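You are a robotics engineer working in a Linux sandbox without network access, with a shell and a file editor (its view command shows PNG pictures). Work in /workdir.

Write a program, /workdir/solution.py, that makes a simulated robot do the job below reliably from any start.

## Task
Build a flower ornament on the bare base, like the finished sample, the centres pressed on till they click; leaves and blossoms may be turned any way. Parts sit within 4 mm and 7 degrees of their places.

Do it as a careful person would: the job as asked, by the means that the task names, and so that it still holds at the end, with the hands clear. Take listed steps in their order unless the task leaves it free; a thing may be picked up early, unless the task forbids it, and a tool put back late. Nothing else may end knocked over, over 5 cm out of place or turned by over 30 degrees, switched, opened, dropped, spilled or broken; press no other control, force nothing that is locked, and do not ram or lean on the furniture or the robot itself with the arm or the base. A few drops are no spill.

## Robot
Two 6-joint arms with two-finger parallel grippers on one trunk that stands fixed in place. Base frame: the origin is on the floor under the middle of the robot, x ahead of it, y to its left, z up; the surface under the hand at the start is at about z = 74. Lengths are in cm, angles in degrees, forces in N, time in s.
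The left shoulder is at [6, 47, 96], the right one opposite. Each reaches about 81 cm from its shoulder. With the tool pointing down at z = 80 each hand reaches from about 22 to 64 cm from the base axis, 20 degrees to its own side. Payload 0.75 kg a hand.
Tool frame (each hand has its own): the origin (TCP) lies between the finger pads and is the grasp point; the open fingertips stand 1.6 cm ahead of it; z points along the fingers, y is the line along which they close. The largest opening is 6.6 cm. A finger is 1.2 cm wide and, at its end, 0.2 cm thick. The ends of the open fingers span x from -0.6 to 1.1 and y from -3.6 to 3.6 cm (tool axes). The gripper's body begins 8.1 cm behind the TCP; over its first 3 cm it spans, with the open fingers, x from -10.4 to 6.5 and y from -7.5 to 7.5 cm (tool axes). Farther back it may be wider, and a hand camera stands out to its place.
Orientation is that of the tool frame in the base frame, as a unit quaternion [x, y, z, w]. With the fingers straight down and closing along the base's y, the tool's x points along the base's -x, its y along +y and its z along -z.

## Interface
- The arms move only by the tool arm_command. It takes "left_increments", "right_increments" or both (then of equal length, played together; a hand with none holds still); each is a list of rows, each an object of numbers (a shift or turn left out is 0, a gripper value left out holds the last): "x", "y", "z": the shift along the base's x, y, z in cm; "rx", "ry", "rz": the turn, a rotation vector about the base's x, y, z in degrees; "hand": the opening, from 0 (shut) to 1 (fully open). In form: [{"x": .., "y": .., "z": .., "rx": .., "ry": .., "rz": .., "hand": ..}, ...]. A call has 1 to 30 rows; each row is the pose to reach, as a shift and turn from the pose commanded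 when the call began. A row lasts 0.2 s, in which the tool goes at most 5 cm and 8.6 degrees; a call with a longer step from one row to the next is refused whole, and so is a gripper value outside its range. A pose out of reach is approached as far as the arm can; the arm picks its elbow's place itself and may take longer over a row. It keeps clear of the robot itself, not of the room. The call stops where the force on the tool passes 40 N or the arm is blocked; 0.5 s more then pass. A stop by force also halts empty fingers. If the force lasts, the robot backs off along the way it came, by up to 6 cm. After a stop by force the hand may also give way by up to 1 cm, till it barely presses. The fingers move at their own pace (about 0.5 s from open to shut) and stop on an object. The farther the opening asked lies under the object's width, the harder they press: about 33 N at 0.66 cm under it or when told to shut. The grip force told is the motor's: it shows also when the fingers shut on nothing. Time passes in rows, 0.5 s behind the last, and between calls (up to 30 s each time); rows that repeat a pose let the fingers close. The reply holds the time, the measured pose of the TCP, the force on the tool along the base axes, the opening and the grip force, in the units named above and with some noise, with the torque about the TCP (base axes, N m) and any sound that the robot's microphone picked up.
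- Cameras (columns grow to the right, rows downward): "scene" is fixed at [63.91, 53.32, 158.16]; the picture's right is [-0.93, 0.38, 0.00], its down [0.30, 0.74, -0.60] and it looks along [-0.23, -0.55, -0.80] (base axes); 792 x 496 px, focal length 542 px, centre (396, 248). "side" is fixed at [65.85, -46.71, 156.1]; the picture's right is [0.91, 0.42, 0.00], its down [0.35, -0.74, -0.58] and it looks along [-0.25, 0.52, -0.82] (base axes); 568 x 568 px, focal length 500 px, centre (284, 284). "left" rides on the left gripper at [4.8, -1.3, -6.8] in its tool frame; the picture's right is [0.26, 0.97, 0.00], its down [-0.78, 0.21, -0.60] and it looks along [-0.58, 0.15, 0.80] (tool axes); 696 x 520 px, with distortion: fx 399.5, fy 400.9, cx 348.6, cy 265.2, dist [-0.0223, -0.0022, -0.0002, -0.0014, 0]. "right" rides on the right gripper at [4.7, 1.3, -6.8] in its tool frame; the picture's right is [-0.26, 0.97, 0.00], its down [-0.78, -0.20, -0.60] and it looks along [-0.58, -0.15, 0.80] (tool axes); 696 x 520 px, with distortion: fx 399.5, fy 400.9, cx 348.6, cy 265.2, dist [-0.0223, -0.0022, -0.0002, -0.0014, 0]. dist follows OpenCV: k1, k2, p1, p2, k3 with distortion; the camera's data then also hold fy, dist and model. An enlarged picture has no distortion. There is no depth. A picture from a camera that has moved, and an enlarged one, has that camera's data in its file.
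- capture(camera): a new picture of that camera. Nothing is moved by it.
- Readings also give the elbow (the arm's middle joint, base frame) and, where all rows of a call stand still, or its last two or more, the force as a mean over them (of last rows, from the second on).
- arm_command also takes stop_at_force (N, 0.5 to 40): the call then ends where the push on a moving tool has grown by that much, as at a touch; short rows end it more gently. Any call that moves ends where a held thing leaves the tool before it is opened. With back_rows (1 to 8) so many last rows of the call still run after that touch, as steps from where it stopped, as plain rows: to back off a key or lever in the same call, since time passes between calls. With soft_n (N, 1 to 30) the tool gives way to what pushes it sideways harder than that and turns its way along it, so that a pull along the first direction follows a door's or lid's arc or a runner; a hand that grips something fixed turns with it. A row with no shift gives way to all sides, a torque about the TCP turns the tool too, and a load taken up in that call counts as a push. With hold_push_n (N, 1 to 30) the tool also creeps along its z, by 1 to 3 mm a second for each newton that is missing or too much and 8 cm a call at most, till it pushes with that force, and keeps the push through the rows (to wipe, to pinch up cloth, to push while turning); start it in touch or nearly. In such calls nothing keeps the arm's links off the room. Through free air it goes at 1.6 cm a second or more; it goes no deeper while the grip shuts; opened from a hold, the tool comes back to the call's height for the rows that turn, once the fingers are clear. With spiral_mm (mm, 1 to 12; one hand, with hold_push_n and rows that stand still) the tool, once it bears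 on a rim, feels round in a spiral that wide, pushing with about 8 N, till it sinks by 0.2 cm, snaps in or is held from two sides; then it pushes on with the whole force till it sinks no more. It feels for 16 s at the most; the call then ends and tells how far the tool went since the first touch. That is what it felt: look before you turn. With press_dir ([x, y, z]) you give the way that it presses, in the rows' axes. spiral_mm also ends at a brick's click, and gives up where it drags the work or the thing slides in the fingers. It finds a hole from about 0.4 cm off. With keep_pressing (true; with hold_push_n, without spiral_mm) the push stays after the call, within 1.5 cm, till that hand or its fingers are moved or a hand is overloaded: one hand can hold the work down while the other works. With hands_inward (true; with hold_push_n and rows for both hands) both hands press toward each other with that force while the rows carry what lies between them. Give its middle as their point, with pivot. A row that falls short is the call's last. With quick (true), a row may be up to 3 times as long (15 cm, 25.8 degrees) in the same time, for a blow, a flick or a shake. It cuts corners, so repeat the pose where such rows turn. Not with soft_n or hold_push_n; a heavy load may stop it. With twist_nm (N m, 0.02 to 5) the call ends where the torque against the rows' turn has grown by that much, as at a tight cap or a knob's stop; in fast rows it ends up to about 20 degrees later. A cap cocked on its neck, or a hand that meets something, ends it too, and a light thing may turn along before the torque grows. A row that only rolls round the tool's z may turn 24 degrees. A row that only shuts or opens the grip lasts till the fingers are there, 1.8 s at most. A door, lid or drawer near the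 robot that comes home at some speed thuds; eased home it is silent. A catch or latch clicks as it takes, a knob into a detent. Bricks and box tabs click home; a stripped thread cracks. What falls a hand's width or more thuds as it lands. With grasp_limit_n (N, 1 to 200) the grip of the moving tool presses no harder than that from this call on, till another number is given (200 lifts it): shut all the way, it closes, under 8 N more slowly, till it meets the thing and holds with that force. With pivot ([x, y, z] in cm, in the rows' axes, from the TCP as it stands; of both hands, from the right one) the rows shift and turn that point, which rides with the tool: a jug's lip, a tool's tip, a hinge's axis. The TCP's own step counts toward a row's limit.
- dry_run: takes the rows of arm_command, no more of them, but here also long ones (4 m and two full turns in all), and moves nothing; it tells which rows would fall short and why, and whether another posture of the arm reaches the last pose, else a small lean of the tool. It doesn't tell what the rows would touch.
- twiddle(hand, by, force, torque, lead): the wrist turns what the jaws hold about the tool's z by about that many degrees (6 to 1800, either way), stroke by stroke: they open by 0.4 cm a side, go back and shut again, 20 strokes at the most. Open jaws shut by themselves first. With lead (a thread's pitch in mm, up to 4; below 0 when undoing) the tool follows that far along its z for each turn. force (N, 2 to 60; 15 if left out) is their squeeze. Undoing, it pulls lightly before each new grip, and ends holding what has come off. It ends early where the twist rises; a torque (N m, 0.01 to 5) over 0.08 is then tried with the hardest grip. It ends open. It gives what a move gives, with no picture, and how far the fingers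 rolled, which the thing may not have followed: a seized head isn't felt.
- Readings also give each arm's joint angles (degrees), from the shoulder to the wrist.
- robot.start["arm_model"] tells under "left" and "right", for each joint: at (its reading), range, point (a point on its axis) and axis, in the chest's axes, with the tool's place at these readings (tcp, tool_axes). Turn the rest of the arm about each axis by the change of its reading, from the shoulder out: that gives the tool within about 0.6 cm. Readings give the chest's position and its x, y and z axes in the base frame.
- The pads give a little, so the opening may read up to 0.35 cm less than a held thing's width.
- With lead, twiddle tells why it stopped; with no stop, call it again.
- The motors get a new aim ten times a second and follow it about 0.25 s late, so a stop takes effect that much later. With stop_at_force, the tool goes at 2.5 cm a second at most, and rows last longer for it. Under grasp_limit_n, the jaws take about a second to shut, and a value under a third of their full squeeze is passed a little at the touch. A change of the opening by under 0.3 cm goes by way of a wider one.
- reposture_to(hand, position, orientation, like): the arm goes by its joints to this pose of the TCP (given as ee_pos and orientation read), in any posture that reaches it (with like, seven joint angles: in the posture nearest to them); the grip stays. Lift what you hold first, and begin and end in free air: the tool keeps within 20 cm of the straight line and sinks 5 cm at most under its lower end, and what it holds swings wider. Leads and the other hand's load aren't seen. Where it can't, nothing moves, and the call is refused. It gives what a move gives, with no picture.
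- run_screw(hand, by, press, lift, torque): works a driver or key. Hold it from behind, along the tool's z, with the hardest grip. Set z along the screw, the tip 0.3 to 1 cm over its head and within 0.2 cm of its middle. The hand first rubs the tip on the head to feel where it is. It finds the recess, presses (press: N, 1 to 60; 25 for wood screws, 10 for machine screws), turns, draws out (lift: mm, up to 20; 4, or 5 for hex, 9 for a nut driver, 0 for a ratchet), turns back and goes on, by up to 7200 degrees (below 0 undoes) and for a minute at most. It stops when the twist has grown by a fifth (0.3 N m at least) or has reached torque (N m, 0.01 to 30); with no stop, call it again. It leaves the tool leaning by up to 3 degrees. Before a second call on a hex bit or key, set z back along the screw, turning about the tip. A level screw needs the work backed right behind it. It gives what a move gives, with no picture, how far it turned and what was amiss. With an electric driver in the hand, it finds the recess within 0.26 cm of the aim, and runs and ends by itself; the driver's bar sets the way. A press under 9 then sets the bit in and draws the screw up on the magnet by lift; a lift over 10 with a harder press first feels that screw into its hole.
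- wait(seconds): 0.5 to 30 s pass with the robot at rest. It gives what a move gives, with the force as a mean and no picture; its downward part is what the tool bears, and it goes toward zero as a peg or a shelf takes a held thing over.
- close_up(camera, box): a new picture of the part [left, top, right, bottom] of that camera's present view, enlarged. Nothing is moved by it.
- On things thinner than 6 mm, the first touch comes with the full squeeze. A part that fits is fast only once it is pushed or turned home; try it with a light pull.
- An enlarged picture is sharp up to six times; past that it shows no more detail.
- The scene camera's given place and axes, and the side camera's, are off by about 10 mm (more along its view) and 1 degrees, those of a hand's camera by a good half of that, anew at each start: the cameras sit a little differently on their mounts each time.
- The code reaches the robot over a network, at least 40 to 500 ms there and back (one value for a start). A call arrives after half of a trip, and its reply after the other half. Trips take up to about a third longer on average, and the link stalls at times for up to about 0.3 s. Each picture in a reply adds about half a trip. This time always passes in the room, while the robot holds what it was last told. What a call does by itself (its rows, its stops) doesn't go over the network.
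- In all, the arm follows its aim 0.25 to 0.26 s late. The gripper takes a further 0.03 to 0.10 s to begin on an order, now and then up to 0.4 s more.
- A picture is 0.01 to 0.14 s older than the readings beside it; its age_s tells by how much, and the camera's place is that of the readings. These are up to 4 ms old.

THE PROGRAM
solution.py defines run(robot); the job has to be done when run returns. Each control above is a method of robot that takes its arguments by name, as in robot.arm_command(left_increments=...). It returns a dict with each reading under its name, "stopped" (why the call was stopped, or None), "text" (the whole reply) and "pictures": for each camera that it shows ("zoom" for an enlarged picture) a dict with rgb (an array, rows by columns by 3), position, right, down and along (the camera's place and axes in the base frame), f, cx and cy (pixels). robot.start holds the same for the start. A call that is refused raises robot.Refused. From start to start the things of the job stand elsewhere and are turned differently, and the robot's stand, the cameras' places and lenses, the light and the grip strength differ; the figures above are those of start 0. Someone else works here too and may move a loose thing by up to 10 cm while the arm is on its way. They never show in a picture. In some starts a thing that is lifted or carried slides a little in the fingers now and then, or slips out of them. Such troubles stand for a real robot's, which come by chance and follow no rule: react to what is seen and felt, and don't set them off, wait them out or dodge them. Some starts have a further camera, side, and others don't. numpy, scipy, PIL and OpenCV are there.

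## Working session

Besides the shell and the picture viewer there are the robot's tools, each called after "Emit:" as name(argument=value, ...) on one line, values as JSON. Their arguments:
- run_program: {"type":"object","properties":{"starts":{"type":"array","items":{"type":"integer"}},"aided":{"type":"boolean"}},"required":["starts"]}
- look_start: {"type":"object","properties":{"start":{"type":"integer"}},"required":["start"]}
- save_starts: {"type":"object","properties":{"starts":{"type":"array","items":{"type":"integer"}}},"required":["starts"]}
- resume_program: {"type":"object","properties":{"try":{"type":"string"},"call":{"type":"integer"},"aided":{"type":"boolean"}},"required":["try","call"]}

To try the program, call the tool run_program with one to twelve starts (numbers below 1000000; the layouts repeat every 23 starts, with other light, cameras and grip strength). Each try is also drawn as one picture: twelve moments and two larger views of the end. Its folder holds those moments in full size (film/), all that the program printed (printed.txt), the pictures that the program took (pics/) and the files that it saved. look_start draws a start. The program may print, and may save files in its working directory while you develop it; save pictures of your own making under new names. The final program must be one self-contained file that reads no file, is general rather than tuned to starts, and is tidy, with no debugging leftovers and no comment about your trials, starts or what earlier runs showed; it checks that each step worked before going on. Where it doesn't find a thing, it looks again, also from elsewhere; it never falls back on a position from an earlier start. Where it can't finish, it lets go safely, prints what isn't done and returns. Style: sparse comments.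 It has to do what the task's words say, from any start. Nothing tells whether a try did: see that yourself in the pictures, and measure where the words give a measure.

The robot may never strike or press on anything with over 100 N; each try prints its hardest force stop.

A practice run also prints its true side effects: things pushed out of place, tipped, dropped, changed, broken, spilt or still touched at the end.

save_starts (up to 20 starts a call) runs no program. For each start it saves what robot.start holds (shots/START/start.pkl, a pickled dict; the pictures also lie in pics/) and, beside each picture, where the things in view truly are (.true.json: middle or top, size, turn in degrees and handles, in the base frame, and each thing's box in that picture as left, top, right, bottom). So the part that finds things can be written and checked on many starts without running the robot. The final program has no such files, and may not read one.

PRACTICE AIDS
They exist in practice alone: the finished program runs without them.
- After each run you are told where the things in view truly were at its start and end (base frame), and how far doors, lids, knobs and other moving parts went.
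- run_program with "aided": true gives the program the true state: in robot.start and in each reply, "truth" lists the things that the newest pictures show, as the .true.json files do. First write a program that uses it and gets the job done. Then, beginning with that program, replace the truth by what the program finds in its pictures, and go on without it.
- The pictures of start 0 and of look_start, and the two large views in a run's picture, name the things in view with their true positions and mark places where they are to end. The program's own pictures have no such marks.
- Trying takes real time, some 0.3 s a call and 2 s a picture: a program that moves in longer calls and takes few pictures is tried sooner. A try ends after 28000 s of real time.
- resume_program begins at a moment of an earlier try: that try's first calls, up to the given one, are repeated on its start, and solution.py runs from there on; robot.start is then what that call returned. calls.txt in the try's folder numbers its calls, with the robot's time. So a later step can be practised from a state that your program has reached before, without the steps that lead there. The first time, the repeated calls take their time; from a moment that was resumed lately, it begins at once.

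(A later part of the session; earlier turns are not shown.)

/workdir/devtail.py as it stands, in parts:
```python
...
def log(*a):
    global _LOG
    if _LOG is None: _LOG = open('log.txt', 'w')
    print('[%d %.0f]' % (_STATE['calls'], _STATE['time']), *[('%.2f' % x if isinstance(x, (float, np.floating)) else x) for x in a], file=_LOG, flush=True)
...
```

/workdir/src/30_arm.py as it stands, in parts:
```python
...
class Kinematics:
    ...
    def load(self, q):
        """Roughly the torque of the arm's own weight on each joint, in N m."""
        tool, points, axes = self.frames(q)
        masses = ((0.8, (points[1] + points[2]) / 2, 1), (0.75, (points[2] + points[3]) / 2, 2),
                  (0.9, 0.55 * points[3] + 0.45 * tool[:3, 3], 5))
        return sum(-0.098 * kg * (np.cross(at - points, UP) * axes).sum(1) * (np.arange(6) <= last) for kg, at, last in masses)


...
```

```bash
cd /workdir && cat > pops.py <<'EOF'
import pickle,numpy as np,sys
from scipy.spatial.transform import Rotation
def records(d):
    f=open(d+'/rec.pkl','rb'); S=pickle.load(f); L=[]
    while True:
        try: L.append(pickle.load(f))
        except Exception: return S,L
def dump(d,a,b):
    S,L=records(d); print(d)
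    for i in range(a-1,b):
        n,kw,r=L[i]
        if n!='arm_command': continue
        h='left' if 'left_increments' in kw else 'right'; p=np.array(r[h+'_ee_pos'])
        T=[(t['name'][:6],t['centre']) for t in r.get('truth') or [] if ('centre' in t['name'] or 'blossom' in t['name'] or 'stem' in t['name']) and np.hypot(*(t['centre'][:2]-p[:2]))<3.5 and t['centre'][2]>76]
        last=kw[h+'_increments'][-1]
        print(i+1,h[0],p,r[h+'_contact_force'],r[h+'_torque'],'cmd',np.round([last[k] for k in 'xyz'],2),T,[l for l in r['text'].splitlines() if 'heard' in l])
if __name__=='__main__':
    for a in sys.argv[1:]:
        s,i,j=a.split(':'); dump('runs/'+s,int(i),int(j))
EOF
python3 pops.py 020_start2:528:535 020_start4:261:269 020_start5:207:215 020_start5:316:323 020_start2:416:423 | cut -c1-240; grep -B3 -A6 "heard: pop" runs/020_start[245]/log.txt | cut -c22-170
```

```text
runs/020_start2
528 l [47.33 -2.48 92.82] [0.6, -1.3, 1.5] [0.04, 0.03, -0.05] cmd [-0.06 -0.   -0.7 ] [('talles', [47.5, -2.8, 82.8]), ('blue c', [47.4, -2.8, 89.2])] []
529 l [47.21 -2.62 92.04] [1.3, -0.1, 1.3] [0.01, 0.03, -0.01] cmd [-0.08 -0.1  -1.07] [('talles', [47.5, -2.8, 82.8]), ('blue c', [47.4, -2.8, 89.2])] []
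530 l [47.25 -2.71 91.65] [0.6, -0.2, 2.5] [0.01, 0.05, 0.02] cmd [-0.02 -0.02 -0.5 ] [('talles', [47.5, -2.8, 82.8]), ('blue c', [47.4, -2.8, 89.2])] []
531 l [47.21 -2.87 91.51] [0.5, 0.4, 10.5] [0.1, 0.07, -0.01] cmd [-0.3   0.37 -1.75] [('talles', [47.5, -2.9, 82.8]), ('blue c', [47.4, -3.0, 89.2])] ['heard: snap']
532 l [47.21 -2.84 91.54] [-0.4, 1.5, 3.2] [0.0, 0.02, 0.01] cmd [ 0.34 -0.42  2.  ] [('talles', [47.5, -2.9, 82.8]), ('blue c', [47.4, -3.0, 89.2])] ['heard: pop']
533 l [47.22 -2.72 91.75] [5.5, -4.3, -0.7] [0.06, 0.02, -0.02] cmd [0.51 0.44 1.99] [('talles', [47.5, -2.8, 82.8]), ('blue c', [47.4, -2.8, 89.2])] []
534 l [47.13 -2.69 91.74] [1.7, -3.3, -0.7] [-0.03, -0.03, 0.02] cmd [0. 0. 0.] [('talles', [47.5, -2.8, 82.8]), ('blue c', [47.4, -2.8, 89.2])] []
535 l [47.26 -2.64 94.61] [0.8, -0.6, -1.5] [-0.07, -0.04, -0.03] cmd [ 0.03 -0.05  3.45] [('talles', [47.5, -2.8, 82.8]), ('blue c', [47.4, -2.8, 89.2])] []
runs/020_start4
261 r [52.59 -4.45 86.79] [1.1, 1.2, 1.0] [-0.05, 0.02, 0.04] cmd [-0.09 -0.25 -0.29] [('shorte', [52.9, -3.6, 79.8]), ('white ', [52.8, -3.5, 83.2])] []
262 r [52.6  -4.42 86.01] [0.7, -0.1, -0.3] [-0.02, 0.04, 0.04] cmd [ 0.06  0.02 -0.95] [('shorte', [52.8, -3.7, 79.8]), ('white ', [52.7, -3.5, 83.3])] []
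263 r [52.71 -4.29 85.87] [0.0, -0.2, 1.7] [-0.03, -0.04, -0.03] cmd [ 0.05 -0.01 -0.5 ] [('shorte', [52.9, -3.6, 79.8]), ('white ', [52.8, -3.4, 83.2])] []
264 r [52.7  -4.27 85.74] [-1.5, -1.3, 10.6] [0.02, -0.03, 0.03] cmd [-0.43 -0.37 -1.61] [('shorte', [52.9, -3.6, 79.8]), ('white ', [52.8, -3.4, 83.2])] ['heard: snap']
265 r [52.7  -4.27 85.78] [-0.5, -0.2, 3.7] [0.03, 0.03, 0.02] cmd [0.48 0.42 1.84] [('shorte', [52.9, -3.6, 79.8]), ('white ', [52.8, -3.4, 83.2])] []
266 r [52.73 -4.23 85.84] [3.8, 4.1, 2.1] [-0.05, 0.03, -0.02] cmd [ 0.35 -0.03  1.47] [('shorte', [52.9, -3.6, 79.8]), ('white ', [52.8, -3.4, 83.2])] ['heard: pop']
267 r [52.65 -4.31 85.82] [3.5, 3.2, 1.1] [-0.05, 0.06, -0.06] cmd [ 0.05 -0.26 -0.05] [('shorte', [52.8, -3.6, 79.8]), ('white ', [52.8, -3.4, 83.2])] []
268 r [52.56 -4.46 85.79] [3.8, 4.4, 0.2] [-0.02, -0.04, 0.03] cmd [-0.07 -0.21 -0.09] [('shorte', [52.8, -3.7, 79.8]), ('white ', [52.7, -3.6, 83.2])] []
269 r [52.51 -4.53 85.81] [2.6, 1.9, 0.6] [0.02, 0.04, 0.05] cmd [0. 0. 0.] [('shorte', [52.8, -3.7, 79.8]), ('white ', [52.7, -3.7, 83.3])] []
runs/020_start5
207 r [ 52.85 -12.52  85.92] [1.5, 0.3, 1.5] [-0.01, 0.01, 0.0] cmd [-0.1  -0.17 -0.01] [('shorte', [53.2, -12.5, 79.8]), ('white ', [53.2, -12.3, 83.2])] []
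208 r [ 52.87 -12.52  85.72] [0.2, -0.1, 3.7] [-0.07, 0.03, 0.0] cmd [-0.01 -0.01 -0.5 ] [('shorte', [53.2, -12.5, 79.8]), ('white ', [53.3, -12.3, 83.2])] []
209 r [ 52.87 -12.51  85.71] [0.0, -0.2, 3.9] [-0.03, 0.04, -0.01] cmd [-0.03 -0.01 -0.  ] [('shorte', [53.2, -12.4, 79.8]), ('white ', [53.3, -12.3, 83.2])] []
210 r [ 52.92 -12.52  85.64] [1.1, 1.7, 10.9] [0.05, -0.02, 0.01] cmd [-0.48 -0.39 -1.41] [('shorte', [53.2, -12.4, 79.8]), ('white ', [53.3, -12.3, 83.2])] []
211 r [ 52.81 -12.45  85.62] [-0.2, -1.3, 15.6] [-0.03, -0.07, 0.04] cmd [-0.29 -0.24 -0.8 ] [('shorte', [53.2, -12.4, 79.8]), ('white ', [53.2, -12.3, 83.2])] ['heard: snap']
212 r [ 52.87 -12.44  85.67] [-1.1, -0.6, 6.4] [-0.04, 0.0, -0.02] cmd [0.84 0.68 2.41] [('shorte', [53.2, -12.4, 79.8]), ('white ', [53.3, -12.2, 83.2])] ['heard: pop']
213 r [ 52.9  -12.55  85.8 ] [2.6, 2.0, -0.8] [-0.03, 0.0, 0.04] cmd [ 0.4  -0.25  1.72] [('shorte', [53.2, -12.5, 79.8]), ('white ', [53.3, -12.3, 83.2])] []
214 r [ 52.83 -12.52  85.79] [-1.9, 0.5, 0.8] [0.03, -0.03, -0.04] cmd [0. 0. 0.] [('shorte', [53.2, -12.4, 79.8]), ('white ', [53.2, -12.3, 83.2])] []
215 r [ 52.87 -12.7   88.63] [0.3, -0.3, -1.5] [0.03, -0.02, -0.03] cmd [0.17 0.17 3.41] [('shorte', [53.2, -12.4, 79.8]), ('white ', [53.2, -12.3, 83.2])] []
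runs/020_start5
316 l [52.93  2.4  88.72] [1.2, -1.0, 1.4] [0.05, 0.06, 0.02] cmd [-0.16 -0.21 -0.24] [('short ', [52.9, 1.5, 80.8]), ('pink c', [53.1, 1.5, 85.2])] []
317 l [53.08  2.29 87.89] [0.3, -0.8, 0.5] [-0.06, -0.04, 0.05] cmd [ 0.05 -0.06 -0.98] [('short ', [52.9, 1.5, 80.8]), ('pink c', [53.1, 1.5, 85.2])] []
318 l [53.1   2.24 87.65] [1.1, -0.4, 2.0] [0.0, -0.01, 0.02] cmd [-0.04  0.01 -0.5 ] [('short ', [53.0, 1.5, 80.8]), ('pink c', [53.1, 1.4, 85.2])] []
319 l [53.1   2.23 87.53] [1.5, -0.6, 9.6] [0.04, -0.02, 0.03] cmd [-0.4   0.38 -1.76] [('short ', [53.0, 1.5, 80.8]), ('pink c', [53.1, 1.4, 85.2])] ['heard: snap']
320 l [53.08  2.22 87.54] [-0.7, 0.8, 5.0] [-0.06, -0.08, 0.01] cmd [ 0.46 -0.44  2.01] [('short ', [52.9, 1.5, 80.8]), ('pink c', [53.1, 1.4, 85.2])] []
321 l [53.01  2.28 87.44] [0.8, 0.5, -1.9] [0.01, 0.08, 0.0] cmd [0. 0. 0.] [('short ', [52.9, 1.5, 80.8]), ('pink c', [53.1, 1.5, 85.2])] []
322 l [52.84  2.49 89.71] [0.5, 0.7, -0.4] [0.0, -0.06, -0.03] cmd [0.32 0.11 4.69] [('short ', [52.9, 1.5, 80.8]), ('pink c', [53.1, 1.5, 85.2])] []
runs/020_start2
417 r [ 47.12 -16.57  91.01] [-0.1, -0.3, 1.8] [-0.07, 0.03, -0.01] cmd [-0.09  0.03 -0.33] [('tall s', [47.6, -16.8, 81.8]), ('purple', [47.6, -16.7, 87.2])] []
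418 r [ 47.06 -16.51  89.9 ] [0.1, 0.2, 1.3] [0.0, 0.04, -0.01] cmd [ 0.04 -0.04 -1.09] [('tall s', [47.5, -16.7, 81.8]), ('purple', [47.5, -16.6, 87.2])] []
419 r [ 47.27 -16.45  89.76] [-0.5, 0.6, 5.5] [-0.19, 0.05, 0.0] cmd [ 0.07 -0.07 -0.5 ] [('tall s', [47.6, -16.7, 81.8]), ('purple', [47.7, -16.5, 87.2])] ['heard: snap']
420 r [ 47.35 -16.51  89.75] [-0.8, -1.9, 4.7] [-0.17, 0.02, 0.0] cmd [0.06 0.05 0.17] [('tall s', [47.6, -16.7, 81.8]), ('purple', [47.7, -16.5, 87.2])] []
421 r [ 47.35 -16.57  89.76] [-0.2, -0.6, 0.1] [0.02, -0.02, 0.01] cmd [0. 0. 0.] [('tall s', [47.6, -16.7, 81.8]), ('purple', [47.6, -16.6, 87.2])] []
422 r [ 47.26 -16.49  92.69] [-0.4, 0.3, -0.9] [0.05, -0.05, -0.01] cmd [0.34 0.43 4.83] [('tall s', [47.6, -16.8, 81.8]), ('purple', [47.6, -16.7, 87.2])] []
xt-[530 851]   dip -1.10 [-0.1  -0.06 -0.72] trim [-0.29 -0.12 -0.52] [ 0.6 -0.2  2.5]
xt-[531 852]   ! left None heard: snap 1.74
xt-[531 852]   press 7 [47.52 -2.44 91.54] [ 0.5  0.4 10.5]
xt:[532 853]   ! left None heard: pop 1.74
xt-[533 854]   straighten [-0.03  0.25 -0.  ] [-0.06  0.13 -0.21]
xt-[537 857]   inspect 0.99 6.57 0.16 lean [ 0.45 -0.51] [-0.1  -0.33] [(1.0, 6.566161734249691), (0.9782900053359928, 4.485177895558433)]
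xt-[539 864] cpu 100.89

xt-[263 490]   dip -1.10 [-0.17  0.   -0.72] trim [-0.04 -0.3   0.04] [ 0.  -0.2  1.7]
xt-[264 492]   ! right None heard: snap 1.76
xt-[264 492]   press 7 [52.65 -4.24 85.55] [-1.5 -1.3 10.6]
xt:[266 494]   ! right None heard: pop 1.76
xt-[268 496]   straighten [-0.   -0.25 -0.  ] [ 0.14 -0.05 -0.01]
xt-[272 500]   inspect 0.87 3.84 0.02 lean [0.08 0.52] [0.09 0.29] [(1.0, 3.841617924284997), (0.7383826942436706, 3.6908370280954017)]
xt-[272 500] MOVE the 11.6 cm stem [35.36 18.28 74.82] -0.08 left (204, 0.0, 0.0) 27 to the 11.6 cm stem
xt-[274 506]   locate stem [35.56 18.55 74.82] 0.38 1.00 15.73 0.68 anchor [-0.05  0.01 -0.03]
xt-[276 510]   locate stem [35.56 18.55 74.82] 0.80 0.99 14.88 0.63 anchor [-0.05  0.01 -0.04]
xt-[277 513]   at part [0.13 0.16 0.08]

xt-[210 345]   press 7 [ 52.83 -12.86  85.42] [ 1.1  1.7 10.9]
xt-[211 346]   ! right None heard: snap 1.75
xt-[211 346]   press 11 [ 52.72 -12.79  85.4 ] [-0.2 -1.3 15.6]
xt:[212 348]   ! right None heard: pop 1.74
xt-[213 348]   straighten [-0.04 -0.28 -0.  ] [-0.07 -0.17 -0.13]
xt-[217 352]   inspect 1.00 6.59 0.17 lean [ 0.85 -0.16] [-0.16  0.54] [(1.0, 6.594408878999511), (1.0, 5.747163524859627)]
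xt-[217 352] MOVE the 11.6 cm stem [37.1  12.05 74.86] -0.00 right (72, 0.0, 0.0) 38 to the 11.6 cm stem
xt-[219 357]   locate stem [36.95 11.86 74.84] -10.32 0.98 17.79 0.75 anchor [-0.14 -0.01 -0.14]
xt-[221 360]   locate stem [36.93 11.85 74.84] -10.58 0.99 14.49 0.62 anchor [-0.15 -0.01 -0.15]
xt-[224 364]   at part [0.07 0.01 0.28]
```

```bash
cd /workdir && python3 - <<'EOF'
from pops import *
import glob
for d in sorted(glob.glob('runs/020_*')):
    S,L=records(d); last={}
    out=[]
    for i,(n,kw,r) in enumerate(L):
        if n=='arm_command' and 'snap' in r['text']:
            h='left' if 'left_increments' in kw else 'right'; p=np.array(r[h+'_ee_pos'])
            def cen(r):
                C=[t for t in r.get('truth') or [] if 'centre' in t['name'] and np.hypot(*(t['centre'][:2]-p[:2]))<3.5 and t['centre'][2]>76]
                B=[t for t in r.get('truth') or [] if 'blossom' in t['name'] and np.hypot(*(t['centre'][:2]-p[:2]))<3.5 and t['centre'][2]>76]
                return (round(C[0]['centre'][2]-B[0]['centre'][2],1), round(np.hypot(*(np.array(C[0]['centre'][:2])-B[0]['centre'][:2])),1)) if C and B else None
            R=Rotation.from_quat(r[h+'_orientation']).as_matrix()
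            out.append('%d t%.0f F%.0f %s>%s>%s%s'%(i+1,np.degrees(np.arccos(-R[2,2])),r[h+'_contact_force'][2],cen(L[i-1][2]),cen(r),cen(L[i+6][2]),' POP' if any('pop' in L[k][2]['text'] for k in range(i,i+8)) else ''))
    print(d[5:],*out,sep='\n   ')
EOF
```

```text
020_start0
   223 t33 F5 None>None>None
   331 t28 F3 None>None>None
   497 t29 F28 (1.3, np.float64(0.2))>(1.3, np.float64(0.2))>(1.4, np.float64(0.2)) POP
   605 t32 F11 None>None>None
020_start1
   354 t30 F2 None>None>None
   456 t26 F11 (1.4, np.float64(0.1))>(1.3, np.float64(0.1))>(1.3, np.float64(0.2))
020_start10
   203 t25 F11 (1.4, np.float64(0.1))>(1.3, np.float64(0.1))>(1.3, np.float64(0.1))
   365 t22 F3 None>None>None
   490 t41 F12 None>None>None
020_start2
   219 t26 F4 None>None>None
   316 t25 F6 (1.7, np.float64(0.2))>(1.3, np.float64(0.2))>(1.3, np.float64(0.1))
   419 t32 F6 None>None>None
   531 t32 F10 None>None>None POP
020_start3
   266 t24 F11 None>None>None
   402 t45 F3 (1.6, np.float64(0.1))>(1.3, np.float64(0.2))>(1.3, np.float64(0.2))
   522 t26 F2 None>None>None
   640 t54 F11 None>None>None
020_start4
   264 t24 F11 None>None>None POP
   364 t23 F5 None>None>None
   485 t23 F11 (1.4, np.float64(0.1))>(1.3, np.float64(0.1))>(1.3, np.float64(0.2))
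020_start5
   211 t32 F16 None>None>None POP
   319 t30 F10 None>None>None
   467 t27 F6 None>None>None
   575 t48 F4 (1.4, np.float64(0.1))>(1.3, np.float64(0.2))>(1.3, np.float64(0.2))Traceback (most recent call last):
  File "<stdin>", line 14, in <module>
  File "<stdin>", line 14, in <genexpr>
IndexError: list index out of range
```

```bash
cd /workdir && python3 - <<'EOF'
import re,glob
for d in sorted(glob.glob('runs/020_*')):
    lines=open(d+'/log.txt').read().splitlines(); cur=None
    for l in lines+['MOVE']:
        if 'MOVE' in l:
            if cur and 'snap' in ' '.join(cur):
                t=' '.join(cur); g=lambda p:re.findall(p,t)
                num=lambda s:[float(x) for x in s.split()]
                print(d[9:],'tilt',g(r'\) (\d+) to')[0],'miss',num(g(r'at part \[(.*?)\]')[0])[2],'hold z',[num(x)[2] for x in g(r'hold \S+ \[(.*?)\]')],'hand z',num(g(r'hand \[(.*?)\]')[-1])[2],
                  'dips',[num(x)[2] for x in g(r'dip -\S+ \[(.*?)\]')],'press',g(r'press (\d+)'),'insp',g(r'inspect \S+ \S+ (\S+)'),'POP'*('pop' in t))
            cur=[]
        if cur is not None: cur.append(l)
EOF
```

```text
start0 tilt 32 miss 0.03 hold z [0.2, -0.04] hand z 0.13 dips [-0.55, -0.72] press [] insp ['0.06'] 
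start0 tilt 26 miss -0.1 hold z [0.07, -0.03] hand z 0.16 dips [-0.5, -0.82] press [] insp ['0.06'] 
start0 tilt 32 miss 0.13 hold z [0.29, 0.05] hand z 0.06 dips [-0.33, -0.56, -0.58] press ['7', '11', '15', '20', '15', '20', '25', '30'] insp ['0.19'] POP
start0 tilt 32 miss -0.15 hold z [0.36, 0.03] hand z 0.06 dips [-0.38, -0.69, -0.68] press ['7'] insp ['0.05'] 
start1 tilt 32 miss 0.03 hold z [0.16, -0.02] hand z 0.03 dips [-0.39, -0.67, -0.8] press [] insp ['0.03'] 
start1 tilt 26 miss -0.13 hold z [-0.01, 0.03] hand z 0.12 dips [-0.57, -0.76] press ['7'] insp ['0.02'] 
start10 tilt 26 miss 0.13 hold z [0.08, -0.12] hand z 0.07 dips [-0.57, -0.78] press ['7'] insp ['0.03'] 
start10 tilt 26 miss 0.01 hold z [0.03, -0.0] hand z 0.08 dips [-0.62, -0.89] press [] insp ['0.04'] 
start10 tilt 42 miss -0.14 hold z [0.01, -0.03] hand z 0.01 dips [-0.62, -0.74] press ['7'] insp ['0.05'] 
start2 tilt 26 miss 0.08 hold z [0.19, -0.04] hand z -0.01 dips [-0.61, -0.9] press [] insp ['-0.02'] 
start2 tilt 26 miss -0.11 hold z [0.15, 0.03] hand z 0.09 dips [-0.47, -0.87] press [] insp ['0.04'] 
start2 tilt 32 miss -0.01 hold z [0.34, -0.06] hand z 0.05 dips [-0.62, -0.76] press [] insp ['0.02'] 
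start2 tilt 32 miss 0.12 hold z [0.23, -0.02] hand z 0.07 dips [-0.33, -0.72] press ['7'] insp ['0.16'] POP
start3 tilt 26 miss -0.14 hold z [0.06, 0.02] hand z -0.01 dips [-0.58, -0.85] press ['7'] insp ['0.01'] 
start3 tilt 42 miss -0.12 hold z [0.07, -0.04] hand z 0.01 dips [-0.56, -0.82] press [] insp ['0.07'] 
start3 tilt 26 miss -0.02 hold z [0.19, -0.04] hand z 0.03 dips [-0.56, -0.78] press [] insp ['0.04'] 
start3 tilt 48 miss -0.07 hold z [0.12, -0.03] hand z 0.03 dips [-0.6, -0.73] press ['7'] insp ['0.07'] 
start4 tilt 26 miss 0.2 hold z [0.23, -0.01] hand z 0.05 dips [-0.58, -0.72] press ['7'] insp ['0.02'] POP
start4 tilt 26 miss -0.03 hold z [0.13, -0.03] hand z 0.1 dips [-0.64, -0.83] press [] insp ['0.06'] 
start4 tilt 26 miss -0.07 hold z [0.08, 0.01] hand z 0.03 dips [-0.48, -0.74] press ['7'] insp ['0.05'] 
start5 tilt 32 miss 0.14 hold z [0.31, 0.01] hand z 0.07 dips [0.04, -0.4, -0.6, -0.6] press ['7', '11'] insp ['0.17'] POP
start5 tilt 32 miss 0.03 hold z [0.15, -0.02] hand z -0.02 dips [-0.55, -0.79] press ['7'] insp ['0.04'] 
start5 tilt 26 miss 0.01 hold z [0.14, -0.03] hand z 0.09 dips [-0.55, -0.66, -0.67] press [] insp ['0.05'] 
start5 tilt 48 miss -0.03 hold z [0.04, -0.01] hand z 0.01 dips [-0.41, -0.7, -0.83] press [] insp ['0.04'] 
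start6 tilt 26 miss -0.04 hold z [0.18, 0.02] hand z 0.11 dips [-0.56, -0.81] press [] insp ['0.06'] 
start6 tilt 26 miss -0.14 hold z [0.18, -0.0] hand z 0.08 dips [-0.63, -0.84] press [] insp ['0.03'] 
start6 tilt 37 miss -0.02 hold z [0.16, -0.06] hand z -0.03 dips [-0.55, -0.8] press [] insp ['0.07'] 
start6 tilt 26 miss -0.14 hold z [0.2, -0.0] hand z 0.0 dips [-0.18, -0.18, -0.19, -0.18, -0.2, -0.17, -0.18, -0.19, -0.46, -0.81] press ['7'] insp ['0.03'] 
start8 tilt 42 miss 0.06 hold z [0.05, -0.03] hand z 0.02 dips [-0.66, -0.78] press [] insp ['0.05'] 
start8 tilt 26 miss 0.01 hold z [0.07, 0.01] hand z 0.07 dips [-0.49, -0.87] press [] insp ['0.07'] 
start8 tilt 26 miss -0.07 hold z [0.23, 0.0] hand z 0.01 dips [-0.36, -0.79] press ['7'] insp ['0.01'] 
start8 tilt 32 miss -0.05 hold z [0.12, -0.01] hand z 0.07 dips [-0.12, -0.44, -0.87] press [] insp ['0.02'] 
start9 tilt 26 miss -0.07 hold z [-0.0, 0.01] hand z 0.09 dips [-0.63, -0.74] press ['7'] insp ['0.05'] 
```

```bash
cd /workdir && python3 - <<'EOF'
from pops import *
import glob
H={'shortest':(3.5,2.3),'short':(-10.5,2.3),'tall':(10.5,2.7),'tallest':(-3.5,2.7)}
for d in sorted(glob.glob('runs/020_*')+glob.glob('runs/019_*')):
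    S,L=records(d); last={}; cen={}
    for i,(name,kw,r) in enumerate(L):
        for t in r.get('truth') or []:
            last[t['name']]=t
            if 'centre' in t['name'] and t['centre'][2]>82: cen[round((t['centre'][2]-84.5)/2)]=(t,i)
    b=[t for n,t in last.items() if 'bare' in n][0]; a=np.radians(b['yaw']); R=np.array([[np.cos(a),-np.sin(a)],[np.sin(a),np.cos(a)]])
    out=[]
    for k,(c,h) in enumerate(H.items()):
        t=last[c+' stem']; f=lambda t:np.round((np.array(t['centre'][:2])-b['centre'][:2])@R-h,2)
        out.append('%s %s'%(f(t), (f(cen[k][0]),len(L)-cen[k][1]) if k in cen else '-'))
    print(d[5:],*out,sep=' | ')
print(last['tall stem'], b)
EOF
grep -n "grip\|def " x6.py | head -40
```

```text
019_start0 | [-23.8 -12.9] - | [-10.7 -18.2] - | [-28.9  -2.7] - | [-15.9  -8. ] -
019_start12 | [18.62  4.42] - | [32.18  9.8 ] - | [12.6  -6.74] - | [26.06 -1.35] -
019_start3 | [0.05 0.05] - | [  3.61 -33.28] - | [-23.71 -18.76] - | [ -7.6  -23.74] -
019_start5 | [-25.24 -10.32] - | [-11.04 -15.73] - | [-32.65   0.09] - | [-18.45  -5.32] -
020_start0 | [0. 0.] - | [0. 0.] - | [0. 0.] (array([0., 0.]), 1) | [0. 0.] (array([14.2, -0.1]), 138)
020_start1 | [0.04 0.05] - | [ 0.02 -0.13] (array([ 0.02, -0.13]), 1) | [0.03 0.14] (array([-21.18,  -0.44]), 635) | [ 0.01 -0.04] -
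020_start10 | [ 0. -0.] (array([ 0., -0.]), 1) | [-0.1 -0.1] (array([13.7,  0.2]), 478) | [-0.1  0.1] - | [-0.1 -0. ] -
020_start2 | [0. 0.] - | [ 0.  -0.1] (array([ 0. , -0.1]), 1) | [0.  0.1] (array([-21. ,  -0.3]), 226) | [0. 0.] -
020_start3 | [-0.04  0.01] - | [-0.01 -0.08] (array([-0.01, -0.08]), 1) | [0.1  0.05] (array([-20.92,  -0.44]), 248) | [ 0.04 -0.08] -
020_start4 | [-0.06  0.04] - | [-0.06 -0.02] - | [0.05 0.02] (array([0.05, 0.02]), 1) | [-0.05  0.06] (array([14.05,  0.02]), 163)
020_start5 | [0.04 0.04] - | [ 0.04 -0.02] - | [-0.05  0.12] - | [0.05 0.06] (array([0.05, 0.06]), 1)
020_start6 | [-0.04  0.06] - | [-0.04  0.02] - | [-0.05 -0.02] (array([-0.05, -0.02]), 1) | [-0.05  0.04] (array([13.95, -0.02]), 180)
020_start8 | [0. 0.] (array([0., 0.]), 1) | [0. 0.] (array([14.1,  0. ]), 406) | [0. 0.] (array([-6.6, -0.1]), 415) | [0. 0.] -
020_start9 | [16.05  6.74] - | [-0.04  0.02] (array([-0.04,  0.02]), 1) | [-23.61  -8.13] (array([-21.14,  -0.39]), 158) | [-10.21 -13.64] -
{'name': 'tall stem', 'centre': [43.3, 8.0, 78.1], 'size': [1.8, 1.8, 13.6], 'yaw': -62.0, 'tilt': 74, 'foot_top_z': [75.2, 81.0]} {'name': 'bare clay base', 'centre': [48.5, -5.2, 76.2], 'size': [28.0, 10.6, 4.4], 'yaw': -91.0, 'tilt': 0, 'foot_top_z': [74.0, 78.3]}
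2:def _true(kind_word, near):
7:def trial(bench, leaf, off, tilt, fwd, limit):
26:    arm.grip(0, grasp_limit_n=limit)
33:    arm.grip(6.6 if w > 3.5 or w < 1 else w + 1.4, grasp_limit_n=200)
38:def drag_trial(bench, part, word, height, spot, tilt, direction, depth):
51:    arm.grip(0)
59:    arm.slide(shifted(arm.T, 3 * UP)); arm.grip(5)
65:def run(robot):
68:    def roomy(p):
71:    def pick(kind): return max([p for p in bench.parts if p.kind == kind], key=roomy)
```

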